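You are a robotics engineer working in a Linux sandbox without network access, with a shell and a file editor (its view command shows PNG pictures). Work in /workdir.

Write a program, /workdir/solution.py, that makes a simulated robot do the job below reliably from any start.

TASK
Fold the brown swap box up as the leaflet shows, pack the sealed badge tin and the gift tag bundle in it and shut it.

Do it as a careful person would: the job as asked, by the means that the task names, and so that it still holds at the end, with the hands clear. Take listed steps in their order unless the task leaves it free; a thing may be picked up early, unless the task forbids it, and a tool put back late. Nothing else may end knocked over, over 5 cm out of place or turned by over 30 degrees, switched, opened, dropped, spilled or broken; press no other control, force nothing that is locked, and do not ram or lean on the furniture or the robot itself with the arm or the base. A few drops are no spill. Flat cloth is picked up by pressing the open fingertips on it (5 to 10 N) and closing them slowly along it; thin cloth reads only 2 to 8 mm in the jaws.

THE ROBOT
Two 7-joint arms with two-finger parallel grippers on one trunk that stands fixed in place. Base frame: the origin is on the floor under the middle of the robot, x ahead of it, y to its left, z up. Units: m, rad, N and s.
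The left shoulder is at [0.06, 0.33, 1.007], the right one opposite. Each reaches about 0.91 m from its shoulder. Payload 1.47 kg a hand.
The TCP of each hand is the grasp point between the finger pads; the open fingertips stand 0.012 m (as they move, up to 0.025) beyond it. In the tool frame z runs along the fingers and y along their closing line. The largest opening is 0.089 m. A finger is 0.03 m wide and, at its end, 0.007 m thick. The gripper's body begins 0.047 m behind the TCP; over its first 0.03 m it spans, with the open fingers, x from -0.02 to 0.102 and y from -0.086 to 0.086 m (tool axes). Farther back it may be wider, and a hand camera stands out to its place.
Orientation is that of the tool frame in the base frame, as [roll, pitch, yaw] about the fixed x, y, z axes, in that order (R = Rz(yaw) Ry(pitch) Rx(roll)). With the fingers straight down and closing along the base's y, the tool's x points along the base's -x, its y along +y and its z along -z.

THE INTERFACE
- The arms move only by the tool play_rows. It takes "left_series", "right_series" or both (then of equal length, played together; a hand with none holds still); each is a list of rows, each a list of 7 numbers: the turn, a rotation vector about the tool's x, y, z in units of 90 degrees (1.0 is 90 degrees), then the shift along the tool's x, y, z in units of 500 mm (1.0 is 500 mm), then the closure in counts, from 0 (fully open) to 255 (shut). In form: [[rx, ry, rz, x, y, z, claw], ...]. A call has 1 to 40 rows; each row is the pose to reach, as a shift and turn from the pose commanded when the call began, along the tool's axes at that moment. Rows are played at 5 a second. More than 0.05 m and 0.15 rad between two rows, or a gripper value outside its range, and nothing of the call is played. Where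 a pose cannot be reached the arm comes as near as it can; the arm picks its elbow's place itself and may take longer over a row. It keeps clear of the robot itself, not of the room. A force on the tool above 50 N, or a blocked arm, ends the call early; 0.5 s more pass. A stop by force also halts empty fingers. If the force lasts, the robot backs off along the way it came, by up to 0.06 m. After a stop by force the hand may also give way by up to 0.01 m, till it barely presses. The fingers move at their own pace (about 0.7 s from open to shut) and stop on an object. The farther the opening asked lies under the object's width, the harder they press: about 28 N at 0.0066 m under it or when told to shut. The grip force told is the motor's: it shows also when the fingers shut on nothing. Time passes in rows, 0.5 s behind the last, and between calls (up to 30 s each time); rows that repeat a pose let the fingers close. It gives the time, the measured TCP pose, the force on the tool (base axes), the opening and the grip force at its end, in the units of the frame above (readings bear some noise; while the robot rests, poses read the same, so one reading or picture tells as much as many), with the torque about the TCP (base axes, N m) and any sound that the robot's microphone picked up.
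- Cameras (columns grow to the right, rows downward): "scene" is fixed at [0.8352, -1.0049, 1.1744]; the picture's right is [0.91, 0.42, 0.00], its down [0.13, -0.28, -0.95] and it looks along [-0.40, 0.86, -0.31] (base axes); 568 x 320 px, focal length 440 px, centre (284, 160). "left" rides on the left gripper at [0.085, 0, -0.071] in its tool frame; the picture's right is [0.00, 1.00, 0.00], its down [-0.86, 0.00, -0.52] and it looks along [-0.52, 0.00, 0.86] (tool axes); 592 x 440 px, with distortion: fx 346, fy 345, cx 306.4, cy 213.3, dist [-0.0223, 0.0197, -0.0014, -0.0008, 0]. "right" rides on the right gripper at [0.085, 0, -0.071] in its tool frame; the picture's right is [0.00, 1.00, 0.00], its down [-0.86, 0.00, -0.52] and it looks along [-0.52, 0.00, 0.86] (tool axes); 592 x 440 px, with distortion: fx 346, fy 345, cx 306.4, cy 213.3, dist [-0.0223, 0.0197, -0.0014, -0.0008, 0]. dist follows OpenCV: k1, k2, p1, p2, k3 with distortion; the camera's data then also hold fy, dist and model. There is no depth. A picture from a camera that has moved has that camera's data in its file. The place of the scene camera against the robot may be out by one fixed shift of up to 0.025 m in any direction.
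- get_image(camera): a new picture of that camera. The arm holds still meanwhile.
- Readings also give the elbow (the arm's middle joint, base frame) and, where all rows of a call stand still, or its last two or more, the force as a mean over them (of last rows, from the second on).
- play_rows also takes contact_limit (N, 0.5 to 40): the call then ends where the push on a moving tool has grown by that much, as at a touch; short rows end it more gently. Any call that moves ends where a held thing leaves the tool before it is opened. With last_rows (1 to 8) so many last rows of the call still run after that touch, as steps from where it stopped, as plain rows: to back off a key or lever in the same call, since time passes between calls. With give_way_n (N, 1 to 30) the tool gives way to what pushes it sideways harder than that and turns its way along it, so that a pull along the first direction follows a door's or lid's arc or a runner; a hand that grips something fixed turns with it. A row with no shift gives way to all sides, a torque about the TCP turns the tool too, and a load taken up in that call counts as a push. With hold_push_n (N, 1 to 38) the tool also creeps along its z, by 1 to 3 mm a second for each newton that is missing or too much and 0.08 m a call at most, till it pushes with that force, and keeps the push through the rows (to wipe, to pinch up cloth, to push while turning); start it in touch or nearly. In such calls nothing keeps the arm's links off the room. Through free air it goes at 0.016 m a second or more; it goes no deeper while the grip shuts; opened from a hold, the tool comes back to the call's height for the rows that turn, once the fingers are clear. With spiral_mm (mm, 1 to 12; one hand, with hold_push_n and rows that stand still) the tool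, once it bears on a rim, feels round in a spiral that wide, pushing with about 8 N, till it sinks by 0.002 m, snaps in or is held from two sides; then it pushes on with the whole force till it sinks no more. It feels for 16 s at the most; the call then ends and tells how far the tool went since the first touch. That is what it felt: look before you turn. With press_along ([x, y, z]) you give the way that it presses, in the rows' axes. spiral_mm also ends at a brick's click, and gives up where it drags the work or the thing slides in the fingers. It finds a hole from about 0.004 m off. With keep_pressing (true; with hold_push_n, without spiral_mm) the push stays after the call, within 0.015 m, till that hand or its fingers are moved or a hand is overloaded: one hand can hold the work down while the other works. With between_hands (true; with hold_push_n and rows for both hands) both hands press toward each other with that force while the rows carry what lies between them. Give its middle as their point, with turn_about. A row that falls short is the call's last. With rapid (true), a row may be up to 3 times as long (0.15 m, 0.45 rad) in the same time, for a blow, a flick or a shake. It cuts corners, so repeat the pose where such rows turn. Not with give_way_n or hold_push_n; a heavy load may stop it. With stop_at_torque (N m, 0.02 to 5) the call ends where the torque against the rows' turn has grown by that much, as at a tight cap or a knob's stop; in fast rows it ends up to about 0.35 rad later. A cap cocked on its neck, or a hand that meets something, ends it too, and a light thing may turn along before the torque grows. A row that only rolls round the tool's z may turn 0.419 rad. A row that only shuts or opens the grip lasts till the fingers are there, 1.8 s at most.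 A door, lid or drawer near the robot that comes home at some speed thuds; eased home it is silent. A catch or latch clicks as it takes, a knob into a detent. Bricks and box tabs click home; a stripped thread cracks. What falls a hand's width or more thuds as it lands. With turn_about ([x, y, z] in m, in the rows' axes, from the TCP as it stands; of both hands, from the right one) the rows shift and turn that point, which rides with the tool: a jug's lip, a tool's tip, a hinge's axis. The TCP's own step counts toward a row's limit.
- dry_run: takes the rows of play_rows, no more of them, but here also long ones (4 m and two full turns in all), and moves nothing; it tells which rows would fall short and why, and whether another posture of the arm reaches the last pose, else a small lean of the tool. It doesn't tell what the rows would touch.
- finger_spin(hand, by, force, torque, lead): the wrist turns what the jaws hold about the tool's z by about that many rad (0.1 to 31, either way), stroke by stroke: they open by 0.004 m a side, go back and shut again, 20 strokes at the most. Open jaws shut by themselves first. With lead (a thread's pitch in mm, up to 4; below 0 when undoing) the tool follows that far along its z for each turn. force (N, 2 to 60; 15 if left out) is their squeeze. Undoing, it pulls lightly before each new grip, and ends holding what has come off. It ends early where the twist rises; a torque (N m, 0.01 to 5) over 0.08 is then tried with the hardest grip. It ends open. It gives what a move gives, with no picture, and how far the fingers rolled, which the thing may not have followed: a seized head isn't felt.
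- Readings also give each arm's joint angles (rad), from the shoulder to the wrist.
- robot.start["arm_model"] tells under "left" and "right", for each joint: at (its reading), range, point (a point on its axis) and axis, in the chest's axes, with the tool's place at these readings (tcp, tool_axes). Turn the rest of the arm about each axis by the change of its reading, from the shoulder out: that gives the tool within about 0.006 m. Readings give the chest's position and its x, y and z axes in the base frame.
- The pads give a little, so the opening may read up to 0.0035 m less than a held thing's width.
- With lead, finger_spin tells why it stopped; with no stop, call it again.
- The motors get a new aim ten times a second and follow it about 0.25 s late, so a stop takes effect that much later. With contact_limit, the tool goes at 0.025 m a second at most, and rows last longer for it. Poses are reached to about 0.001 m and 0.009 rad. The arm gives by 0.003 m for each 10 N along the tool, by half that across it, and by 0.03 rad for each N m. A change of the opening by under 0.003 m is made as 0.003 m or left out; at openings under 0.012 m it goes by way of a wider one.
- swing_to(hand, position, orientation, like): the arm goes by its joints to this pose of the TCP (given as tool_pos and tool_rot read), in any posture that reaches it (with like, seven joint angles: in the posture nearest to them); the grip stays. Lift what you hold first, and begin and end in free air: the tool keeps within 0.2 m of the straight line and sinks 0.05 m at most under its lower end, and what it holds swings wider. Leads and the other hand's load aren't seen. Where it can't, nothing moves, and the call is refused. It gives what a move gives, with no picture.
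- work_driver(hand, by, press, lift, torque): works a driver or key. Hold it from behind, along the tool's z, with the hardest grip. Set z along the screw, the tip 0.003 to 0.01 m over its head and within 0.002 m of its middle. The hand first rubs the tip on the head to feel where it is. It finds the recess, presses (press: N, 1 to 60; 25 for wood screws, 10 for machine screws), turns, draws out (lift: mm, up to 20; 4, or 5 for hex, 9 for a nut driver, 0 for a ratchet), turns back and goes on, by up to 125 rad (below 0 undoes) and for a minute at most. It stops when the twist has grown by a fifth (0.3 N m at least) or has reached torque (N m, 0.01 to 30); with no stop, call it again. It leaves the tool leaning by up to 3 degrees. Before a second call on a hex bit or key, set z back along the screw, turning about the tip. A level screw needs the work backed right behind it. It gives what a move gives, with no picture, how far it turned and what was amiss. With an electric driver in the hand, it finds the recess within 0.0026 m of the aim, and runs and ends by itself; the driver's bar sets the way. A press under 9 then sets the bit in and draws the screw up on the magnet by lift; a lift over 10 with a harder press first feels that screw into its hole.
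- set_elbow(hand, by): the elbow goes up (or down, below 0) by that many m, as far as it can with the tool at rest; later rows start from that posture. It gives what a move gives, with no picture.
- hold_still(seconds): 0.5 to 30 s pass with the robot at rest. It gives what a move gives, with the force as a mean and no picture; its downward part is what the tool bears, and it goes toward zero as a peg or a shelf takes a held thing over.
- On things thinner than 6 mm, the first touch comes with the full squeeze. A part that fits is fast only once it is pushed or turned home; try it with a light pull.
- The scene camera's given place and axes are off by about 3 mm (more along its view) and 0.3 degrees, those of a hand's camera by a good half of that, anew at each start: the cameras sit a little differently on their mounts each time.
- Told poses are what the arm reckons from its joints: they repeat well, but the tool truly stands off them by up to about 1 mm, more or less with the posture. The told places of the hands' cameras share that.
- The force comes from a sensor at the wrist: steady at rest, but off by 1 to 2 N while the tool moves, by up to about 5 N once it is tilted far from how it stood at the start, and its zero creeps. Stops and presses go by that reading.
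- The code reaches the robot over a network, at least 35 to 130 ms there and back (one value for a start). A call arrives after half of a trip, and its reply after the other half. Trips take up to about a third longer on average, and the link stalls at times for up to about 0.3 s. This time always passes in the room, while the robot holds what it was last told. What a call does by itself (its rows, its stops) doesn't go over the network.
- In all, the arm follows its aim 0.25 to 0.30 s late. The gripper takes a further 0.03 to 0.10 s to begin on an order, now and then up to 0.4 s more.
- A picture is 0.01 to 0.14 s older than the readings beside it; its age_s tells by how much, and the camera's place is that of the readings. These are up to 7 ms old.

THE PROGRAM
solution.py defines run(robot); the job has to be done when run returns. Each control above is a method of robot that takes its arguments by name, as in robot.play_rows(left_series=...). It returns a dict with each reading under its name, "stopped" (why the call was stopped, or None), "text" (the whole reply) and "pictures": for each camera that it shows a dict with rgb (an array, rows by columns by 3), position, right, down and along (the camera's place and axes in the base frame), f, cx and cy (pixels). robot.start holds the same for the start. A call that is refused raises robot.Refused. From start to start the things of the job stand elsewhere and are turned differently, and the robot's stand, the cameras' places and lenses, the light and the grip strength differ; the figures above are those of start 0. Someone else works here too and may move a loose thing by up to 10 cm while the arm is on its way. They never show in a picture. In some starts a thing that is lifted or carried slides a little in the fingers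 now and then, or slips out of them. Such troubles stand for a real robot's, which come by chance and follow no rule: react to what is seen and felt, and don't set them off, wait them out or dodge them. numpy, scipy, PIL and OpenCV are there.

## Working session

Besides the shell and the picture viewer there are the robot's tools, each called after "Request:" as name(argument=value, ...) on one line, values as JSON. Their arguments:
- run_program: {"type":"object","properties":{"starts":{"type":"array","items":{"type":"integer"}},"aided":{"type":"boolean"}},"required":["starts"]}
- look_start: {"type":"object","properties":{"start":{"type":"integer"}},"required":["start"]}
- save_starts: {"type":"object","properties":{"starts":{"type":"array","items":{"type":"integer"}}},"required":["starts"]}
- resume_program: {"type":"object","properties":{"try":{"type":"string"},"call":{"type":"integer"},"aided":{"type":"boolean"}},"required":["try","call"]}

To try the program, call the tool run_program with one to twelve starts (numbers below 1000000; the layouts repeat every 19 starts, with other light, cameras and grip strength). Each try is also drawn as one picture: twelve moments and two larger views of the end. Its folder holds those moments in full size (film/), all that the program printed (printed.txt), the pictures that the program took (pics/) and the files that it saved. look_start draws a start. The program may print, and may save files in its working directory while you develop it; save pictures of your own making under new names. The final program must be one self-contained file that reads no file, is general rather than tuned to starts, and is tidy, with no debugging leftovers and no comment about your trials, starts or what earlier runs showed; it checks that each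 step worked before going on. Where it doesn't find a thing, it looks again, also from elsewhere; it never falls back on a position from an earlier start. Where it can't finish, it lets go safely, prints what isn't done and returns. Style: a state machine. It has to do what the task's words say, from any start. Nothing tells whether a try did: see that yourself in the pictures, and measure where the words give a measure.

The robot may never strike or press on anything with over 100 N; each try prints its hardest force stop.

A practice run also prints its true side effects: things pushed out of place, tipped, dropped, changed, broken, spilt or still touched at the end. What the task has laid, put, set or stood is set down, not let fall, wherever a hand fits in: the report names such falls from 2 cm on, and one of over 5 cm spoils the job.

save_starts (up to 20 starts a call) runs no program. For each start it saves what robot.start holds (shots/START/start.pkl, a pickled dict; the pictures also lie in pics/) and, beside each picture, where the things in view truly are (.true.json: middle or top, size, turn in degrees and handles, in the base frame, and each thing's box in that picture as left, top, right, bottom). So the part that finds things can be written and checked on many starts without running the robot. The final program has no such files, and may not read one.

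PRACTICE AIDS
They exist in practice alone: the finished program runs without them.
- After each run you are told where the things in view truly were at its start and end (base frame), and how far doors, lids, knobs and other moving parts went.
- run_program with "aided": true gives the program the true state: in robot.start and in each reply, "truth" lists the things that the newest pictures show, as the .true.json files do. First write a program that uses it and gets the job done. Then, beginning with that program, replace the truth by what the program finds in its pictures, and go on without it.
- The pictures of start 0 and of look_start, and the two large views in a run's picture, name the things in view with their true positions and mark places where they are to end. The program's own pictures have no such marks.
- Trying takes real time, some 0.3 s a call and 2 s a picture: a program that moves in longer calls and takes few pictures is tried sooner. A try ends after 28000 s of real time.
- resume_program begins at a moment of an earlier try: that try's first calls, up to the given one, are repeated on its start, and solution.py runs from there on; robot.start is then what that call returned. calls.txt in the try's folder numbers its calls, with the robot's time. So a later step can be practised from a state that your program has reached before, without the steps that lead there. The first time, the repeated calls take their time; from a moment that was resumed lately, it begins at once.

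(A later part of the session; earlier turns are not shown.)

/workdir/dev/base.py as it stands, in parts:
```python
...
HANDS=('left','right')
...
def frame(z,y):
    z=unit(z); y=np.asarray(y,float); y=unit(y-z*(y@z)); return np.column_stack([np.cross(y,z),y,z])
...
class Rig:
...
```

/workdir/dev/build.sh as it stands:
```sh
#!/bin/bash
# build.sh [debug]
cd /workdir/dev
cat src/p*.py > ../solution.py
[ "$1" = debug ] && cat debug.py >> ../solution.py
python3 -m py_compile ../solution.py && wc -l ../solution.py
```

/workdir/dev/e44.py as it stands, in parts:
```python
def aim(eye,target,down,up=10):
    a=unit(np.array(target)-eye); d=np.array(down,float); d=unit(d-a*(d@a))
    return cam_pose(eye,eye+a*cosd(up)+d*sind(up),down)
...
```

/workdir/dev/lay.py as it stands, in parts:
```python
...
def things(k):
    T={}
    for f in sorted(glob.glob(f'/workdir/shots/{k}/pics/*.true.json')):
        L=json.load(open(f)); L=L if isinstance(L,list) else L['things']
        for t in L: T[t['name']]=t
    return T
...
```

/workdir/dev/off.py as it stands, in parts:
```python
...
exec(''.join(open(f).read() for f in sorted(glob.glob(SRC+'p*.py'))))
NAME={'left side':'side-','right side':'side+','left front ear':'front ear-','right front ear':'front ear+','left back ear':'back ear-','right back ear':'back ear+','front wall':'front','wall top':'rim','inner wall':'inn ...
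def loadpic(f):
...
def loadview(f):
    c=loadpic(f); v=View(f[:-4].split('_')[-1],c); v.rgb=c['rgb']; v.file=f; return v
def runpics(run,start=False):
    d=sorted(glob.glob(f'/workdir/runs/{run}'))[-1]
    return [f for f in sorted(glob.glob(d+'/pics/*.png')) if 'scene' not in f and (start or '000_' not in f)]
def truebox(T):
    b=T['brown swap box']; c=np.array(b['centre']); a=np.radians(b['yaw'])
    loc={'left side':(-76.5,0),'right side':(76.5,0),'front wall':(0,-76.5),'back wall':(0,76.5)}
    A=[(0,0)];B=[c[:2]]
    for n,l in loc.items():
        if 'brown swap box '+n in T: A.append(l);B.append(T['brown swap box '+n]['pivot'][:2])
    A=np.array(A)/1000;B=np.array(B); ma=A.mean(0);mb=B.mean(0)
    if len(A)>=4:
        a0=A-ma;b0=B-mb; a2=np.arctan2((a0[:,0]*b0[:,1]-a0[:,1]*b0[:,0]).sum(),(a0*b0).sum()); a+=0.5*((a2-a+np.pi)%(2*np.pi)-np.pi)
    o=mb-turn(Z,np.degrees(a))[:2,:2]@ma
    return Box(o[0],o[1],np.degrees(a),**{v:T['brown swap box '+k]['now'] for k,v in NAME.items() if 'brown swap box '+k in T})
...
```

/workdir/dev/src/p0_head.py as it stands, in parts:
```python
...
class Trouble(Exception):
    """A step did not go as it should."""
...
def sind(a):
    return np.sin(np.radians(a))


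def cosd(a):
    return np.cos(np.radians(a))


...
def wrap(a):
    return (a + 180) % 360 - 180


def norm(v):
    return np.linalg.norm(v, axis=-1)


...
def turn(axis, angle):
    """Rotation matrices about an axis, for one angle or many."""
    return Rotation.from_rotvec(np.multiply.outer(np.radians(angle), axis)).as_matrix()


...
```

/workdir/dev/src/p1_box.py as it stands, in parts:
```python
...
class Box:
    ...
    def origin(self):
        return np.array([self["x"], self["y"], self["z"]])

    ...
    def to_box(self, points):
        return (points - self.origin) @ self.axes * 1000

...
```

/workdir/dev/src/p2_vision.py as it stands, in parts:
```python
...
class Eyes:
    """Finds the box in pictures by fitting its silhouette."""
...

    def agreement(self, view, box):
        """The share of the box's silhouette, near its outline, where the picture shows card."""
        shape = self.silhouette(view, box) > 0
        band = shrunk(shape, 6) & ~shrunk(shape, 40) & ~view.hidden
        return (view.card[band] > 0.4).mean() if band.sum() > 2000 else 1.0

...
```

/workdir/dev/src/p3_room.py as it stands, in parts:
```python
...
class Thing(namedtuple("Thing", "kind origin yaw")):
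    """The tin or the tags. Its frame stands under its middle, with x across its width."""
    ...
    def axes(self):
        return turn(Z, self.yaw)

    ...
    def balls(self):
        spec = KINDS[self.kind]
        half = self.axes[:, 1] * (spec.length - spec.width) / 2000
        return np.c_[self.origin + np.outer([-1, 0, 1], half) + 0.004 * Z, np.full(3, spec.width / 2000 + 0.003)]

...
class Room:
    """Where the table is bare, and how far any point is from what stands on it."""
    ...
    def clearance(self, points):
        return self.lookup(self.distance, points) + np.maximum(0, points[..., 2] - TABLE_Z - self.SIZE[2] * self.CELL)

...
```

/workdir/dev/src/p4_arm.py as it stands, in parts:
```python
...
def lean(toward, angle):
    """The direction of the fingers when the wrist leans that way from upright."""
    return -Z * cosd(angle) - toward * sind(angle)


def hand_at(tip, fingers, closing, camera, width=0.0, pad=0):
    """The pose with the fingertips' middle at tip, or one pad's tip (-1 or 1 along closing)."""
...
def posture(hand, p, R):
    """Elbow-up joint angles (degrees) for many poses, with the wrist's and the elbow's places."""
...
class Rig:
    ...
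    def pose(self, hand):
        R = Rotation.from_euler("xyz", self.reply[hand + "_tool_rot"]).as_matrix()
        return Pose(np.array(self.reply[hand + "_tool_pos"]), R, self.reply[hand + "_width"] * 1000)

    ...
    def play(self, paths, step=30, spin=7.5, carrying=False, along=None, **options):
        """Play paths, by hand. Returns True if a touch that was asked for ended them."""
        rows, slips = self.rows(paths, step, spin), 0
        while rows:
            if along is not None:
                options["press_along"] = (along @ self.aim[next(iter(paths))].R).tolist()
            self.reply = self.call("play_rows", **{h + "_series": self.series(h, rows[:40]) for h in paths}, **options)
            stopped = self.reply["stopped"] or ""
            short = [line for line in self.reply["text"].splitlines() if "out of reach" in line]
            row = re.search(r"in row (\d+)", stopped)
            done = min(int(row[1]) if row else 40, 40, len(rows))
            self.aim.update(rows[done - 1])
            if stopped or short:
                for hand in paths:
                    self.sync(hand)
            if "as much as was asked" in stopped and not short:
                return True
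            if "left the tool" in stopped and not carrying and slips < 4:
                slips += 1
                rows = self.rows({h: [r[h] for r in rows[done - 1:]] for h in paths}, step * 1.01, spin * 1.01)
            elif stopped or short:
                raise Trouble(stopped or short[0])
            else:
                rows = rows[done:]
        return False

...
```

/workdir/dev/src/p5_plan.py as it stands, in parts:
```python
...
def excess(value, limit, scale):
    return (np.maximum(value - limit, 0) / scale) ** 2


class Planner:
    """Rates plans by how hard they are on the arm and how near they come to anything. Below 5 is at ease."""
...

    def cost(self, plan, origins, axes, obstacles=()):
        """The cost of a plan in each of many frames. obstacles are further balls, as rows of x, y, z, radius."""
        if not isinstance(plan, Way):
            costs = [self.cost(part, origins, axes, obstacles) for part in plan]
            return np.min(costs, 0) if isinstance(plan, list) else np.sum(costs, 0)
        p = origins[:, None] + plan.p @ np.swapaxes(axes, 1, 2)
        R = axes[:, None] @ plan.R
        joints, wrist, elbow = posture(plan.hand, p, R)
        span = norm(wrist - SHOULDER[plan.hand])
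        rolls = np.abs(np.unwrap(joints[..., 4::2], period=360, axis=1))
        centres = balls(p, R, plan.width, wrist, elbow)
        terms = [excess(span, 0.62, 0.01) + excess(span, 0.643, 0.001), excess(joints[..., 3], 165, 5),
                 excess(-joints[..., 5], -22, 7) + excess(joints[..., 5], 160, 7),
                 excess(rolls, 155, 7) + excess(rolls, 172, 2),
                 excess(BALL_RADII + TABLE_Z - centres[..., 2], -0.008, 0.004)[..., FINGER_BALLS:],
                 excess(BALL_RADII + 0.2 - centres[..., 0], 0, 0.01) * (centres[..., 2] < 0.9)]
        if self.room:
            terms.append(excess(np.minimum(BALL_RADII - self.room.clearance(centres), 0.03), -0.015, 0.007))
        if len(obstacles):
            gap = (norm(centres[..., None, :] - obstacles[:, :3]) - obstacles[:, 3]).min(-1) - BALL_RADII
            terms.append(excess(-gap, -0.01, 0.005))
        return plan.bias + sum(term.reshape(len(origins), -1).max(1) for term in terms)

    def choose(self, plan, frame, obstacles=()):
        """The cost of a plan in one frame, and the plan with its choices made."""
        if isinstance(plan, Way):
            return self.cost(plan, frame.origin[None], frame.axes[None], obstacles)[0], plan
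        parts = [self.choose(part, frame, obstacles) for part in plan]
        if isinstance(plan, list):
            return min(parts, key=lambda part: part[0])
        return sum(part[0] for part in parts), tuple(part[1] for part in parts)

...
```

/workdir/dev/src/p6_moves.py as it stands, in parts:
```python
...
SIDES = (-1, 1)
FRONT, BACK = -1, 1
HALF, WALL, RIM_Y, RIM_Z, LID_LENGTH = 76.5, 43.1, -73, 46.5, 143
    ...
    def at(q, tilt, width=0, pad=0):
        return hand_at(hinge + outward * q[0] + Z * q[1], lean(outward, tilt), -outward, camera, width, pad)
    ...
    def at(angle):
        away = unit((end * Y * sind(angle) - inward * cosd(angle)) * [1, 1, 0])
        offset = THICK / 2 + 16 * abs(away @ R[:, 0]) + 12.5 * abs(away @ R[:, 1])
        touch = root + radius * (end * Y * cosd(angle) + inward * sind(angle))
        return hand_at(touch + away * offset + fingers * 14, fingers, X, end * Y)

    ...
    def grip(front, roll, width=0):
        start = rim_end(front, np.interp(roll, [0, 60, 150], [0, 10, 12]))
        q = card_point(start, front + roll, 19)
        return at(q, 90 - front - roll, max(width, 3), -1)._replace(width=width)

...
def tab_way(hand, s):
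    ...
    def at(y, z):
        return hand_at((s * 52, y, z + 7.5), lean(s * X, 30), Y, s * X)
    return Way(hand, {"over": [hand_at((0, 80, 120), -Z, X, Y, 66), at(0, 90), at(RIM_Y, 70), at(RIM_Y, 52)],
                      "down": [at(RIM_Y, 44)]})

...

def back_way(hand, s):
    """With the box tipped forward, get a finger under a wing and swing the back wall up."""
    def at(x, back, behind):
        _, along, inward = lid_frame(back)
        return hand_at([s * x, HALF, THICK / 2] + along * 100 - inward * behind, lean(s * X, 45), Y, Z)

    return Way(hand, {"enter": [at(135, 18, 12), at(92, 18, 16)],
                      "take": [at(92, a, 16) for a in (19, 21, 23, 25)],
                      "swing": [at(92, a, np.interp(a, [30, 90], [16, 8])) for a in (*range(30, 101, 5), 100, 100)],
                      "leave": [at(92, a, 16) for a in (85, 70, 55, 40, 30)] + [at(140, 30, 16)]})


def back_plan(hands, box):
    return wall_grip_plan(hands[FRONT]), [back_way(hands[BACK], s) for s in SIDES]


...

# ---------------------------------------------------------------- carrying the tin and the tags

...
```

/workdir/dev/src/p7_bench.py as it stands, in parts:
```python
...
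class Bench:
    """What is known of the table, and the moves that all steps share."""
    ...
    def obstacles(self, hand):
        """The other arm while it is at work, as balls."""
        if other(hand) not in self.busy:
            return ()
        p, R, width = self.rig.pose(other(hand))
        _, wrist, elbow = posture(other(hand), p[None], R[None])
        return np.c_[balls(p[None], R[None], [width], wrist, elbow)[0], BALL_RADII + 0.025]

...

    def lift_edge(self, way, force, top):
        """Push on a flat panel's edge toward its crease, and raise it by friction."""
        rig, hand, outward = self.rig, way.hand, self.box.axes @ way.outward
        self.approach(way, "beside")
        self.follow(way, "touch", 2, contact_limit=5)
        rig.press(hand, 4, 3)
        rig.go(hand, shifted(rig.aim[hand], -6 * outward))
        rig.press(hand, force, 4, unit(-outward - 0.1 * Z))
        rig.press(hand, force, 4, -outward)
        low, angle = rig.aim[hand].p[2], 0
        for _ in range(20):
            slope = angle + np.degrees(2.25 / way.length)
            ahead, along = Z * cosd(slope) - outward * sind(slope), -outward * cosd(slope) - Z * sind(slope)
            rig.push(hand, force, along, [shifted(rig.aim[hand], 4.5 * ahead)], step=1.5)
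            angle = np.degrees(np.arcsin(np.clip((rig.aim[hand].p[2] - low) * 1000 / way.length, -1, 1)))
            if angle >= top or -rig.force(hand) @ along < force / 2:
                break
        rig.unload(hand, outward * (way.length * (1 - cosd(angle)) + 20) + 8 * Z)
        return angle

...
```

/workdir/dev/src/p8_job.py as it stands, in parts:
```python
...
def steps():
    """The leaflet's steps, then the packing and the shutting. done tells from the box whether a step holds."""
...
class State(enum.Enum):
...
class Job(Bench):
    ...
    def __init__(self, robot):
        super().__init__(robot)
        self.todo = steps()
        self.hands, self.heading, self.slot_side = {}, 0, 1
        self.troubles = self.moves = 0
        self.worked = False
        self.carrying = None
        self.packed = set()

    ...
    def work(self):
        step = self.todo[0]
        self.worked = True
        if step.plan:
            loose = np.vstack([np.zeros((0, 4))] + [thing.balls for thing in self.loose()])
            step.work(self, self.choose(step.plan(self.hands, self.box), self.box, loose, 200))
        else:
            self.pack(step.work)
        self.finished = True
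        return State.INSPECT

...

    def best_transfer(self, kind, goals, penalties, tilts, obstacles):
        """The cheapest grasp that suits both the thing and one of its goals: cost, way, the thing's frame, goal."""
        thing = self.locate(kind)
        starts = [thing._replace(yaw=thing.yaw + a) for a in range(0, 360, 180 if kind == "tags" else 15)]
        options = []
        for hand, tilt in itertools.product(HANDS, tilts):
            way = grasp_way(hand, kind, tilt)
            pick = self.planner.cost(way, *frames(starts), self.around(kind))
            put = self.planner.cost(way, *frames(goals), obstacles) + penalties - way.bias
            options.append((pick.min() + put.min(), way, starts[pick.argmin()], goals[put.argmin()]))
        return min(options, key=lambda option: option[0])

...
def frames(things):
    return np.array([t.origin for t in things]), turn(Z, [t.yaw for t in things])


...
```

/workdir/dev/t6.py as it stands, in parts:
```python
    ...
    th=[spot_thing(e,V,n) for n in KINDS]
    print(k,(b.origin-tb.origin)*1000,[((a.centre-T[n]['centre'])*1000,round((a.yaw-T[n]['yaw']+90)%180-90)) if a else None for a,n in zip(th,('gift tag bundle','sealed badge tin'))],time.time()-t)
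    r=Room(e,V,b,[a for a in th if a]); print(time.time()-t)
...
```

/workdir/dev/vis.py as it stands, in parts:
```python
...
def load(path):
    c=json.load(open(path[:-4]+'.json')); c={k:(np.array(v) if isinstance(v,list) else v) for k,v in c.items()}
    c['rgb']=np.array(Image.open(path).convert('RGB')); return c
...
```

```bash
cd /workdir/dev; ls ../runs/058_start6/pics | tr '\n' ' '; head -4 ../runs/058_start6/calls.txt; cat > debug.py <<'EOF'


# ================= DEBUG (never part of the final program)
import json, pickle, time, os, traceback
RESUME = None
NAME={'left side':'side-','right side':'side+','left front ear':'front ear-','right front ear':'front ear+','left back ear':'back ear-','right back ear':'back ear+','front wall':'front','wall top':'rim','inner wall':'inner','back wall':'back','lid':'lid','left lid wing':'wing-','right lid wing':'wing+','lid flap':'flap'}
SH={'side-':'S-','side+':'S+','front ear-':'FE-','front ear+':'FE+','back ear-':'BE-','back ear+':'BE+','front':'FW','rim':'WT','inner':'IW','back':'BW','lid':'LID','wing-':'W-','wing+':'W+','flap':'FL'}
class D: calls=0; pics=0; T={}; shown={}; job=None; clock=0; match=0
def truebox():
    T=D.T
    if 'brown swap box' not in T: return None
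    b=T['brown swap box']; c=np.array(b['centre']); a=np.radians(b['yaw'])
    loc={'left side':(-76.5,0),'right side':(76.5,0),'front wall':(0,-76.5),'back wall':(0,76.5)}
    A=[(0,0)];B=[c[:2]]
    for n,l in loc.items():
        if 'brown swap box '+n in D.now: A.append(l);B.append(T['brown swap box '+n]['pivot'][:2])
    A=np.array(A)/1000;B=np.array(B); ma=A.mean(0);mb=B.mean(0)
    if len(A)>=4:
        a0=A-ma;b0=B-mb; a2=np.arctan2((a0[:,0]*b0[:,1]-a0[:,1]*b0[:,0]).sum(),(a0*b0).sum()); a+=0.5*((a2-a+np.pi)%(2*np.pi)-np.pi)
    o=mb-turn(Z,np.degrees(a))[:2,:2]@ma
    return Box(o[0],o[1],np.degrees(a),**{v:T['brown swap box '+k]['now'] for k,v in NAME.items() if 'brown swap box '+k in T})
def changed():
    tb=truebox()
    if tb is None: return ''
    o=[]
    for n in SH:
        if abs(tb[n]-D.shown.get(n,0))>2.5: o.append(f'{SH[n]}={tb[n]:.0f}'); D.shown[n]=tb[n]
    if D.job.box is not None:
        e=tb.to_box(D.job.box.origin); y=wrap(D.job.box['yaw']-tb['yaw'])
        if norm(e[:2])>2 or abs(y)>1.5: o.append(f'off({e[0]:.0f},{e[1]:.0f},{y:.0f})')
    return ' '.join(o)
def log(*a): print(f'[{D.calls}]',*a,flush=True)
def patch(cls,name):
    def deco(f):
        old=getattr(cls,name); setattr(cls,name,lambda self,*a,**k: f(old,self,*a,**k))
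    return deco
@patch(Rig,'call')
def _(old,self,control,**k):
    r=old(self,control,**k); D.calls+=1; D.clock=r.get('clock',D.clock)
    if r.get('truth'): D.now={t['name']:t for t in r['truth']}; D.T.update(D.now)
    for l in r['text'].splitlines():
        if 'heard' in l or 'out of reach' in l: log('   *',l[:160])
    if r.get('stopped') and 'as much as' not in r['stopped']: log('   !!',r['stopped'][:140])
    return r
@patch(Rig,'view')
def _(old,self,hand):
    v=old(self,hand); D.pics+=1; v.index=D.pics; v.call=D.calls; return v
@patch(Eyes,'fit')
def _(old,self,*a,**k):
    r=old(self,*a,**k); D.match=r[1]; D.sd=r[2]; return r
@patch(Eyes,'agreement')
def _(old,self,*a,**k):
    r=old(self,*a,**k)
    if r<0.93: log(f'   agreement {r:.2f}')
    return r
@patch(Bench,'measure')
def _(old,self,views,creases):
    prior=self.box; t=time.process_time()
    try: old(self,views,creases)
    finally:
        tb=truebox(); b=self.box
        with open('measures.jsonl','a') as f: f.write(json.dumps({'call':D.calls,'views':[(v.index,v.hand,v.call) for v in views],'prior':prior.state,'creases':{k:[float(x) for x in v] for k,v in creases.items()},'fixed':list(self.fixed),'truth':tb and tb.state,'got':b.state,'error':{h:e.tolist() for h,e in self.eyes.error.items()}},default=float)+'\n')
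        if tb:
            e=tb.to_box(b.origin)
            log(f"  see {'+'.join(v.hand[0]+str(v.index) for v in views)} m={D.match:.2f} err({e[0]:.1f},{e[1]:.1f},{wrap(b['yaw']-tb['yaw']):.1f})",*[f'{SH[n]} {b[n]:.0f}/{tb[n]:.0f}' for n in SH if n in creases or abs(b[n]-tb[n])>7])
        else: log(f"  see {'+'.join(v.hand[0]+str(v.index) for v in views)} m={D.match:.2f} ({b['x']:.3f},{b['y']:.3f},{b['yaw']:.0f})",*[f'{SH[n]} {b[n]:.0f}' for n in creases])
def force(self,h): return np.round(self.rig.force(h)@self.box.axes).astype(int).tolist()
@patch(Bench,'follow')
def _(old,self,way,name,*a,**k):
    r=old(self,way,name,*a,**k); c=changed(); f=force(self,way.hand)
    if c or norm(np.array(f))>8: log('   ',way.hand[0],name,f,c)
    return r
@patch(Bench,'lift_edge')
def _(old,self,way,*a):
    r=old(self,way,*a); log('    edge',round(r),changed()); return r
@patch(Bench,'pinch')
def _(old,self,hand,*a):
    try: old(self,hand,*a)
    finally: log(f'    pinch {self.rig.pose(hand).width:.1f}',changed())
@patch(Planner,'choose')
def _(old,self,*a,**k):
    D.depth=getattr(D,'depth',0)+1
    try: r=old(self,*a,**k)
    finally: D.depth-=1
    D.cost=r[0]; return r
@patch(Bench,'choose')
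def _(old,self,plan,*a,**k):
    try: return old(self,plan,*a,**k)
    finally:
        if D.cost>5: log(f'    cost {D.cost:.0f}',traceback.extract_stack()[-3].name)
def things_err(self):
    o=[]
    for k,n in (('tags','gift tag bundle'),('tin','sealed badge tin')):
        if k in self.things and n in D.T:
            t=self.things[k]; e=(t.origin-D.T[n]['centre'])*1000
            if norm(e[:2])>4 or D.T[n]['tilt']>5: o.append(f"{k} err({e[0]:.0f},{e[1]:.0f}) tilt {D.T[n]['tilt']}")
        elif k not in self.things: o.append(k+' unknown')
    return o
for _n in ('drag','slide'):
    @patch(Job,_n)
    def _(old,self,goal,n=_n):
        b=self.box; log(f"  {n} ({b['x']:.3f},{b['y']:.3f},{b['yaw']:.0f}) -> ({goal['x']:.3f},{goal['y']:.3f},{goal['yaw']:.0f})"); old(self,goal)
@patch(Job,'transfer')
def _(old,self,cost,way,thing,goal):
    log(f'  transfer {thing.kind} {way.hand} tilt {way.tilt} cost {cost:.1f} {np.round(thing.origin[:2],3)} {thing.yaw:.0f} -> {np.round(goal.origin[:2],3)} {goal.yaw:.0f}')
    old(self,cost,way,thing,goal); log('    done',*things_err(self))
KEEP=('hands','heading','slot_side','troubles','moves','worked','finished','carrying','packed','busy','parked','fixed')
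def dump(self,state):
    if self.box is None or not self.hands: return
    if not os.path.exists('room.pkl'): pickle.dump({k:(v.astype(np.float16) if v.ndim==3 else v) for k,v in self.planner.room.__dict__.items()},open('room.pkl','wb'))
    d={k:getattr(self,k) for k in KEEP if hasattr(self,k)}
    d.update(state=state,todo=len(self.todo),box=self.box.state,things={k:tuple(t) for k,t in self.things.items()},error=self.eyes.error,aim={h:tuple(p) for h,p in self.rig.aim.items()},T=D.T,shown=D.shown,pics=D.pics,clicks=self.rig.clicks)
    pickle.dump(d,open(f'job_{D.calls}.pkl','wb'))
for _n in ('survey','arrange','work','inspect','recover','finish'):
    @patch(Job,_n)
    def _(old,self,n=_n):
        if n in ('arrange','inspect'): dump(self,n)
        if n=='work': log(f'== {self.todo[0].name}  t={D.clock:.0f}',*things_err(self))
        if n in ('recover','finish'): log('==',n,changed())
        t=time.process_time(); r=old(self)
        if n=='survey':
            b=self.box; tb=truebox(); log(f"survey m={D.match:.2f} ({b['x']:.3f},{b['y']:.3f},{b['yaw']:.0f})",tb and np.round(tb.to_box(b.origin)[:2],1),*things_err(self))
        if n=='finish' and truebox(): tb=truebox(); log('final',*[f'{SH[n]}={tb[n]:.0f}' for n in SH],f't={D.clock:.0f}')
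        return r
def run(robot):
    job=D.job=Job(robot); D.now={t['name']:t for t in robot.start.get('truth') or []}; D.T.update(D.now)
    if not RESUME: return job.run()
    folder,call=RESUME; d=pickle.load(open(f'/workdir/runs/{folder}/job_{call}.pkl','rb')); D.calls=call
    room=Room.__new__(Room); room.__dict__.update({k:(v.astype(float) if v.ndim==3 else v) for k,v in pickle.load(open(f'/workdir/runs/{folder}/room.pkl','rb')).items()})
    job.planner=Planner(room); job.todo=job.todo[-d['todo']:]; job.box=Box(**d['box']); job.things={k:Thing(*t) for k,t in d['things'].items()}
    job.eyes.error=d['error']; job.rig.aim={h:Pose(*p) for h,p in d['aim'].items()}; job.rig.clicks=d['clicks']; D.T={**d['T'],**D.T}; D.shown=d['shown']; D.pics=d['pics']
    for k in KEEP:
        if k in d: setattr(job,k,d[k])
    job.survey=lambda: State[d['state'].upper()]
    job.run()
EOF
cat > mock.py <<'EOF'
# kinematic dry run: mock.py RUNGLOB  (room from that run's survey pictures)
import sys,os
exec(open('/workdir/dev/off.py').read()); exec(open('/workdir/dev/debug.py').read())
np.set_printoptions(precision=3,suppress=True,linewidth=200)
class Refused(Exception): pass
class Mock:
    Refused=Refused
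    def __init__(s,k):
        s.start=pickle.load(open(f'/workdir/shots/{k}/start.pkl','rb')); s.r={a:b for a,b in s.start.items() if a not in('pictures','truth')}; s.r.update(text='',stopped=None); s.hold=0
    def out(s): return dict(s.r)
    def swing_to(s,hand,position,orientation,like):
        s.r[hand+'_tool_pos']=position; s.r[hand+'_tool_rot']=orientation; s.r['clock']+=2; return s.out()
    def play_rows(s,**k):
        for h in HANDS:
            rows=k.get(h+'_series')
            if not rows: continue
            assert len(rows)<=40
            a=np.vstack([np.zeros(7),rows]); assert norm(np.diff(a[:,3:6],axis=0)).max()*0.5<=0.05
            Rs=Rotation.from_rotvec(a[:,:3]*np.pi/2); assert (Rs[:-1].inv()*Rs[1:]).magnitude().max()<=0.15
            R=Rotation.from_euler('xyz',s.r[h+'_tool_rot']); s.r[h+'_tool_pos']=s.r[h+'_tool_pos']+R.apply(a[-1,3:6]*0.5); s.r[h+'_tool_rot']=(R*Rs[-1]).as_euler('xyz')
            w=0.0887*(1-a[-1,6]/255); s.r[h+'_width']=w+(0.005 if 0.04<w<0.048 else 0)
            s.r[h+'_wrist_force']=-k.get('hold_push_n',0)*R.apply(k.get('press_along',[0,0,1]))
            s.r['clock']+=0.5+len(rows)/5
        return s.out()
for run_ in sys.argv[1:]:
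    k=int(run_.split('start')[1]); print('#########',k); os.makedirs('/tmp/mock',exist_ok=True); os.chdir('/tmp/mock')
    V=[loadview(f) for f in runpics(run_)][:8]; it=iter(V)
    def view(self,hand):
        v=next(it,V[0]) if not D.job.hands else V[0]; v.index=0; v.call=0; return v
    Rig.view=view; Bench.measure=lambda *a: None; Eyes.agreement=lambda *a: 1; Bench.pinch=lambda self,h,*a: self.rig.grip(h,0)
    Job.sight=lambda self,h,t,z: t._replace(origin=np.r_[t.origin[:2],z])
    if not hasattr(Job,'_st'): Job._st=Job.spot_things
    Job.spot_things=lambda self,v,k: None if self.hands else Job._st(self,v,k)
    D.calls=0; t=time.time(); run(Mock(k%19)); print('cpu',time.time()-t)
EOF
time python3 mock.py 058_start6 2>&1 | tail -50
```

```text
000_left.json 000_left.png 000_right.json 000_right.png 000_scene.json 000_scene.png 001_scene.json 001_scene.png 003_left.json 003_left.png 006_right.json 006_right.png 008_left.json 008_left.png 011_left.json 011_left.png 013_left.json 013_left.png 018_right.json 018_right.png 021_right.json 021_right.png 023_right.json 023_right.png 1 0.1 s get_image
2 3.9 s swing_to
3 4.0 s get_image
4 8.9 s swing_to
######### 6
[8] survey m=0.99 (0.553,-0.165,212) None
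[8]   drag (0.553,-0.165,212) -> (0.540,-0.125,152)
[20]   drag (0.540,-0.125,152) -> (0.540,-0.110,152)
[32] == fold the left side up  t=56
[57]     edge 53 
[75] == fold the right side up  t=120
[99]     edge 53 
[117] == fold the front ears in  t=181
[144]   drag (0.540,-0.110,152) -> (0.540,-0.155,145)
[157] == fold the back ears in  t=249
[185] == raise the front wall  t=298
[210]     edge 57 
[230] == roll the inner wall in  t=360
[230]     cost 150 work
[268]   drag (0.540,-0.155,145) -> (0.585,-0.155,159)
[280] == press the tabs home  t=441
[291] == raise the back wall  t=458
[317] == fold the left wing  t=497
[354] == fold the right wing  t=555
[391] == fold the flap  t=614
[417] == pack the tags  t=651
[417]   transfer tags left tilt 0 cost 0.0 [0.563 0.134] 98 -> [ 0.559 -0.145] 159
[430]     done
[435] == pack the tin  t=681
[435]   transfer tin right tilt 30 cost 5.5 [ 0.822 -0.133] 261 -> [0.585 0.075] 0
[447]     done
[452] == pack the tin  t=709
[452]   transfer tin right tilt 0 cost 0.0 [0.585 0.075] 0 -> [ 0.613 -0.168] 249
[465]     done
[470] == shut the lid  t=739
[497] == finish 
The box is folded, packed and shut.
cpu 27.666396141052246
real	0m28.227s
user	0m25.668s
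sys	0m2.767s
```

```bash
cd /workdir/dev; python3 - <<'EOF'
s=open('src/p5_plan.py').read()
a=s.index('    def cost('); b=s.index('    def choose(')
s=s[:a]+'''    def strains(self, way, origins, axes, obstacles):
        """What speaks against a way in each of many frames. obstacles are balls, as rows of x, y, z, radius."""
        p = origins[:, None] + way.p @ np.swapaxes(axes, 1, 2)
        R = axes[:, None] @ way.R
        joints, wrist, elbow = posture(way.hand, p, R)
        span = norm(wrist - SHOULDER[way.hand])
        rolls = np.abs(np.unwrap(joints[..., 4::2], period=360, axis=1))
        centres = balls(p, R, way.width, wrist, elbow)
        terms = {"reach": excess(span, 0.62, 0.01) + excess(span, 0.643, 0.001) + excess(joints[..., 3], 165, 5),
                 "wrist": excess(-joints[..., 5], -22, 7) + excess(joints[..., 5], 160, 7),
                 "roll": excess(rolls, 155, 7) + excess(rolls, 172, 2),
                 "table": excess(BALL_RADII + TABLE_Z - centres[..., 2], -0.008, 0.004)[..., FINGER_BALLS:],
                 "trunk": excess(BALL_RADII + 0.2 - centres[..., 0], 0, 0.01) * (centres[..., 2] < 0.9)}
        if self.room:
            terms["room"] = excess(np.minimum(BALL_RADII - self.room.clearance(centres), 0.03), -0.015, 0.007)
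        if len(obstacles):
            gap = (norm(centres[..., None, :] - obstacles[:, :3]) - obstacles[:, 3]).min(-1) - BALL_RADII
            terms["obstacles"] = excess(-gap, -0.01, 0.005)
        return {name: term.reshape(len(origins), -1).max(1) for name, term in terms.items()}

    def cost(self, plan, origins, axes, obstacles=()):
        if isinstance(plan, Way):
            return plan.bias + sum(self.strains(plan, origins, axes, obstacles).values())
        costs = [self.cost(part, origins, axes, obstacles) for part in plan]
        return np.min(costs, 0) if isinstance(plan, list) else np.sum(costs, 0)

'''+s[b:]
open('src/p5_plan.py','w').write(s)
s=open('debug.py').read()
a=s.index("@patch(Planner,'choose')"); b=s.index('def things_err')
s=s[:a]+'''def flat(p): return [p] if isinstance(p,Way) else [w for q in p for w in flat(q)]
def explain(pl,plan,frame,obs=()):
    c,ch=pl.choose(plan,frame,obs); o=[]
    for i,w in enumerate(flat(ch)):
        t=pl.strains(w,frame.origin[None],frame.axes[None],obs); t={k:round(float(v[0])) for k,v in t.items() if v[0]>1.5}
        if t: o.append(f"{i}{w.hand[0]}:{list(w.legs)[min(1,len(w.legs)-1)]}"+str(t).replace("'",''))
    return c,' '.join(o)
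@patch(Bench,'choose')
def _(old,self,plan,frame,obstacles=(),limit=60):
    r=old(self,plan,frame,obstacles,np.inf); c,why=explain(self.planner,r,frame,obstacles)
    if c>5: log(f'    cost {c:.0f}',why)
    if c>limit: raise Trouble('there is no room for this move')
    return r
'''+s[b:]
open('debug.py','w').write(s)
EOF
cat > t10.py <<'EOF'
# cost of each step over places, no room
exec(open('off.py').read()); exec(open('debug.py').read())
pl=Planner(None)
for hands,yaws in (({BACK:'left',FRONT:'right'},(-45,-25,0,25)),):
  for st in steps():
    if not st.plan: continue
    plan=st.plan(hands,Box())
    print('##',st.name)
    for yaw in yaws:
        g=np.mgrid[0.36:0.66:0.03,-0.3:0.11:0.1].reshape(2,-1).T
        c=pl.cost(plan,np.c_[g,np.full(len(g),TABLE_Z)],turn(Z,np.full(len(g),yaw))).reshape(-1,5)
        print(f'{yaw:4d}',' | '.join(''.join('.' if v<3 else 'o' if v<8 else 'x' if v<30 else '#' for v in col) for col in c.T), explain(pl,plan,Box(0.52,0,yaw))[1])
EOF
python3 t10.py
```

```text
## fold the left side up
 -45 o...####### | o.......### | ooooo.....o | xoxoooooooo | ooooxxxxooo 0r:down{wrist: 2} 1l:touch{wrist: 3}
 -25 ....xx##### | ........x## | o.......... | xxoooooo... | ###xoxooo.. 1l:touch{wrist: 3}
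   0 #xox#oooox# | #xxoo...oo. | ##xoo...... | ##xxo...... | ##xoo...... 
  25 xxxoooooo.. | #xxxoooooo. | ###xoxooo.. | xxoooooo... | o.......... 1r:touch{wrist: 3}
## fold the right side up
 -45 ...######## | .....o##### | .......#### | xooo....x## | ..ooxooox## 1r:touch{roll: 2}
 -25 ......##### | ........x## | .........## | ........### | .......#### 
   0 ........o## | ........o## | .......o### | ......x#### | .......o### 
  25 xoo.....o## | oo..o...### | .......#### | ........### | .........## 
## fold the front ears in
 -45 #xo######## | #x....##### | #xo....o### | ##x.ooooo## | ##xoooooox# 1r:sweep{roll: 3}
 -25 xo....##### | xo......x## | x.........# | x.......... | xo......... 
   0 o........## | o.......... | ........... | ..........o | .........## 
  25 ..........o | ooo.......o | ooo.......# | .........## | .......x### 
## fold the back ears in
 -45 ########### | ...######## | .....o##### | x#xooooo### | ooooxooo.x# 0r:down{wrist: 5}
 -25 .x######### | .....###### | .......x### | .........## | ooo.......# 
   0 ....x###### | .......#### | .........## | ..........o | ........... 
  25 #xoxxxx#### | xoooo....o# | x.......... | x.......... | x.........# 
## raise the front wall
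 -45 #x.######## | #xxo..##### | #xooo..o### | ##ooooooo## | #####oooox# 1r:touch{wrist: 5}
 -25 ......##### | o.......o## | x.........# | oo......... | ooo.......# 
   0 .........## | ........... | ........... | ........... | ..........# 
  25 ........o## | ooo......o# | ooo.......# | ..........# | .........o# 
## roll the inner wall in
 -45 ########### | ########### | ###x####x## | ##xxxxxxoox | ###x#xxxxxx 1r:raise{wrist: 4} 2r:roll{wrist: 3} 3l:down{wrist: 2}
 -25 ########### | ########### | ########### | ##oooo.#### | #xxoooo..o# 3l:down{wrist: 2}
   0 ########### | ########### | ########### | ########### | ########### 3l:down{roll: 3187}
  25 ########### | ########### | ########### | ########### | ########### 1r:raise{roll: 54} 2r:roll{roll: 54} 3l:down{reach: 466}
## press the tabs home
 -45 ........... | ........... | ........... | ........... | ........... 
 -25 ........... | ........... | ........... | ........... | ........... 
   0 ........... | ........... | ........... | ........... | ........... 
  25 ........... | ........... | ........... | ........... | ..........# 
## raise the back wall
 -45 x#######xo. | #######xo.. | #####xoo... | #x......... | xo......... 
 -25 xo.......oo | xo...ooox## | #xoxxxx#### | ########### | ######xxooo 1l:take{wrist: 5, roll: 749}
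   0 ####x...... | ####x...... | .###x...... | oo##x...... | xxx#xxooxxx 
  25 .x###xx#### | ...x#xo.... | .....xo.... | ......o.... | ooo...o...# 1l:take{reach: 15}
## fold the left wing
 -45 ...o####### | ....####### | ....####### | ....####### | ...######## 1l:grip{reach: 160} 2l:fold{reach: 3274}
 -25 ........x## | ..........# | ..........# | .........## | ........### 
   0 xooo....... | xooo....... | xooo....... | xx......... | xxo........ 
  25 #########xo | ########xoo | ######xxxoo | #####xxoooo | #####xoo.o# 1l:grip{reach: 3} 2l:fold{reach: 9, wrist: 6}
## fold the right wing
 -45 ########### | ########### | ########### | ########### | ########### 1l:grip{reach: 17939} 2l:fold{reach: 41466}
 -25 o########## | ..o######## | ...o####### | ...######## | ..x######## 1l:grip{reach: 399} 2l:fold{reach: 5759}
   0 ......x#### | ........### | ........o## | .........## | ........o## 
  25 oo........# | o.......... | x.......... | ........... | ..........# 
## fold the flap
 -45 o########## | ..o######## | ...######## | ...x####### | ...######## 1l:grip{reach: 5159}
 -25 ....####### | .......o### | ........### | .......o### | .......#### 
   0 .....x##### | .........## | ........... | ........... | ........... 
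  25 oooo.o##### | #xoo.....x# | xxx........ | xxo........ | oo........# 
## shut the lid
 -45 x########## | #x######### | xoo######## | x#x######## | xox######## 1l:raise{reach: 8187} 2r:push{roll: 2}
 -25 ......##### | o......x### | o......o### | .......#### | ......x#### 
   0 .........## | ........... | ........... | ........... | ........... 
  25 #xoooo...x# | xooo......# | #xxo......o | #xx.......o | xo........# 
```

```bash
cd /workdir/dev; python3 - <<'EOF'
def sub(f,a,b,n=1):
    s=open(f).read(); assert a in s,(f,a); open(f,'w').write(s.replace(a,b) if n==0 else s.replace(a,b,n))
f='src/p6_moves.py'
sub(f,'''        return hand_at((s * 52, y, z + 7.5), lean(s * X, 30), Y, s * X)
    return Way(hand, {"over": [hand_at((0, 80, 120), -Z, X, Y, 66), at(0, 90), at(RIM_Y, 70), at(RIM_Y, 52)],
                      "down": [at(RIM_Y, 44)]})''','''        return hand_at((s * 52, y, z + 3), lean(s * X, 30), X, Y)
    return Way(hand, {"over": [at(40, 95), at(RIM_Y, 75), at(RIM_Y, 54)], "down": [at(RIM_Y, 44)]})''')
sub(f,'''def back_way(hand, s):''','''def back_way(hand, s, rearward):''')
sub(f,'''        return hand_at([s * x, HALF, THICK / 2] + along * 100 - inward * behind, lean(s * X, 45), Y, Z)
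''','''        return hand_at([s * x, HALF, THICK / 2] + along * 100 - inward * behind, lean(toward, 45), np.cross(Z, toward), Z)

    toward = s * X * cosd(rearward) + Y * sind(rearward)''')
sub(f,'''+ [at(140, 30, 16)]})''','''+ [at(140, 30, 16)]},
               bias=rearward / 10)''')
sub(f,'[back_way(hands[BACK], s) for s in SIDES]','[back_way(hands[BACK], s, a) for s in SIDES for a in (0, 20, 35)]')
EOF
python3 t10.py | grep -A4 -E "roll the|back wall"; ./build.sh debug
```

```text
## roll the inner wall in
 -45 ##x######## | ####xox#### | ###xx###x## | ##xxxxxooox | ###x#xxxxxx 1r:raise{wrist: 4} 2r:roll{wrist: 3} 3l:down{wrist: 3}
 -25 xo..x###### | ##xoo...### | #####xxo..# | #xxxoox###o | #xxoooo..o# 3l:down{wrist: 2, roll: 4}
   0 ########### | ooxx#xxoo## | o.ooxx#xoo. | ooooxx##xoo | ###xxxx#### 3l:down{roll: 24}
  25 ########### | xoxx####### | o.....ox### | .......o### | .......o### 3l:down{roll: 2}
--
## raise the back wall
 -45 oooooooo... | ooooo...... | o.......... | ........... | o.......... 
 -25 xo.......oo | xo...oooooo | #xooooooooo | xoooooooo.. | xxo........ 
   0 o##xo...... | oooxx...... | ..oox...... | ...ox...... | ooooxxooooo 
  25 ...ooox.... | .....oo.... | ......o.... | ........... | o.........# 
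1971 ../solution.py
```

Request:
run_program(starts=[10], aided=true)

```text
start 10: the program ran to its end; ended at 1883 s after 819 calls; force stops 0; side effects: none; picture: runs/059_start10/film.png
truly, at the start (base frame, m): brown swap box middle [0.553, 0.015, 0.736], turned -22.0 degrees; sealed badge tin middle [0.817, 0.031, 0.743], turned -119.0 degrees; brown swap box inside top [0.554, 0.016, 0.738], turned -22.0 degrees; gift tag bundle middle [0.451, 0.208, 0.743], turned -78.0 degrees; brown swap box left lid wing middle [0.544, 0.228, 0.736], turned to 0.0 degrees (shut 90.0, open 0.0); brown swap box left back ear middle [0.499, 0.142, 0.736], turned to 0.0 degrees (shut 90.0, open 0.0); brown swap box inner wall middle [0.498, -0.122, 0.736], turned to 0.0 degrees (shut 90.0, open 0.0); brown swap box wall top middle [0.507, -0.099, 0.736], turned to 0.0 degrees (shut 90.0, open 0.0); brown swap box front wall middle [0.517, -0.076, 0.736], turned to -0.0 degrees (shut 90.0, open 0.0); brown swap box lid middle [0.625, 0.192, 0.736], turned to 0.0 degrees (shut 90.0, open 0.0); brown swap box lid flap middle [0.658, 0.274, 0.736], turned to 0.0 degrees (shut 90.0, open 0.0); brown swap box left front ear middle [0.425, -0.042, 0.736], turned to -0.0 degrees (shut 90.0, open 0.0); brown swap box back wall middle [0.59, 0.106, 0.736], turned to -0.0 degrees (shut 90.0, open 0.0); brown swap box right front ear middle [0.607, -0.115, 0.736], turned to -0.0 degrees (shut 90.0, open 0.0); brown swap box left side middle [0.462, 0.051, 0.736], turned to 0.0 degrees (shut 90.0, open 0.0); tape measure case middle [0.319, 0.007, 0.771], turned -30.0 degrees
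truly, at the end (base frame, m): brown swap box middle [0.535, 0.027, 0.737], turned 6.0 degrees; sealed badge tin middle [0.817, 0.031, 0.743], turned -119.0 degrees; brown swap box inside top [0.535, 0.029, 0.738], turned 6.0 degrees; gift tag bundle middle [0.635, -0.279, 0.743], turned 180.0 degrees
truly, parts that move: brown swap box left lid wing turns from 90 (shut) to 0 (open) degrees: 0 at the start, 0 to 0.2 on the way, 0.2 at the end; brown swap box left back ear turns from 90 (shut) to 0 (open) degrees: 0 at the start, -16.5 to 76.5 on the way, 58.3 at the end; brown swap box inner wall turns from 90 (shut) to 0 (open) degrees: 0 at the start, 0 to 71.2 on the way, 33.9 at the end; brown swap box wall top turns from 90 (shut) to 0 (open) degrees: 0 at the start, 0 to 15.5 on the way, 4 at the end; brown swap box front wall turns from 90 (shut) to 0 (open) degrees: -0 at the start, -0.1 to 106.8 on the way, 58.3 at the end; brown swap box lid turns from 90 (shut) to 0 (open) degrees: 0 at the start, 0 to 0.1 on the way, 0.1 at the end; brown swap box lid flap turns from 90 (shut) to 0 (open) degrees: 0 at the start, 0 to 0.7 on the way, 0.7 at the end; brown swap box left front ear turns from 90 (shut) to 0 (open) degrees: -0 at the start, -16.5 to 139.4 on the way, 75.3 at the end
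2 S+ 92/71 FE- 90/76 FE+ 89/75 BE- 85/59 FW 41/55 WT 84/4 IW 94/34
Trying to roll the inner wall in: the box does not look as it should
[731] == recover 
[740]   see l99+r100 m=0.77 err(-0.3,0.2,0.1) S- 92/69 FE- 90/74 BE- 85/58 FW 22/54 WT 76/4 IW 2/34
[740] == roll the inner wall in  t=1696 tags err(0,4) tilt 0
[740]     cost 10 3l:down{roll: 10}
[746]     l down [1, 1, 0] S-=69 S+=68
[749]   see r102 m=0.59 err(-1.2,1.3,0.1) S- 92/69 S+ 92/68 FE- 90/74 BE- 85/58 FW 22/54 WT 76/4 IW 2/34
Trying to roll the inner wall in: the box does not look as it should
[749] == recover 
[758]   see l103+r104 m=0.77 err(0.6,0.8,0.6) S- 92/68 FE- 90/74 BE- 85/58 FW 23/54 WT 72/4 IW 6/34
[758] == roll the inner wall in  t=1737 tags err(0,4) tilt 0
[758]     cost 10 3l:down{roll: 10}
[762]    agreement 0.88
[764]     l down [1, 1, 0] FE+=72
[767]   see r106 m=0.57 err(-0.3,1.2,0.6) S- 92/68 S+ 92/67 FE- 90/74 BE- 85/58 FW 23/54 WT 72/4 IW 6/34
Trying to roll the inner wall in: the box does not look as it should
[767] == recover 
[776]   see l107+r108 m=0.76 err(-0.2,0.4,0.3) S- 92/66 FE- 90/74 BE- 85/58 FW 22/54 WT 70/4 IW 8/34
[776] == roll the inner wall in  t=1778 tags err(0,4) tilt 0
[776]     cost 11 3l:down{roll: 11}
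[780]    agreement 0.84
[782]     l down [0, 1, 0] S+=65
[785]   see r110 m=0.58 err(-1.0,1.1,0.3) S- 92/66 S+ 92/65 FE- 90/74 BE- 85/58 FW 22/54 WT 70/4 IW 8/34
Trying to roll the inner wall in: the box does not look as it should
[785] == recover 
[794]   see l111+r112 m=0.75 err(0.2,0.6,-0.0) S- 92/66 FE- 90/74 BE- 85/58 FW 18/54 WT 68/4 IW 16/34
[794] == roll the inner wall in  t=1823 tags err(0,4) tilt 0
[794]     cost 13 3l:down{roll: 13}
[800]     l down [0, 0, -1] S-=66
[803]   see r114 m=0.63 err(0.5,-0.0,0.3) S- 92/66 FE- 90/74 BE- 85/58 FW 13/54 WT 67/4 IW 23/34
[808]     r raise [0, -1, 1] FE-=92 FE+=93 FW=89
[809]     r bend [-4, 2, 17] S-=63 S+=62 FE-=139 FE+=139 FW=107 WT=13 IW=51
[810]     r leave [0, 1, 1] FE-=76 FE+=75 FW=59 WT=4 IW=34
[814]   see r115 m=0.50 err(-1.4,1.0,0.2) S- 92/61 S+ 68/61 FE- 90/76 FE+ 67/75 BE- 85/58 FW 13/59 WT 30/4 IW 23/34
Trying to roll the inner wall in: the box does not look as it should
[814] == recover 
[816] == finish off(-0,-5,1)
Not done: roll the inner wall in; press the tabs home; raise the back wall; fold the left wing; fold the right wing; fold the flap; pack the tags; pack the tin; shut the lid.
[819] final S-=61 S+=61 FE-=75 FE+=74 BE-=58 BE+=57 FW=58 WT=4 IW=34 BW=-0 LID=0 W-=0 W+=0 FL=1 t=1883
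```

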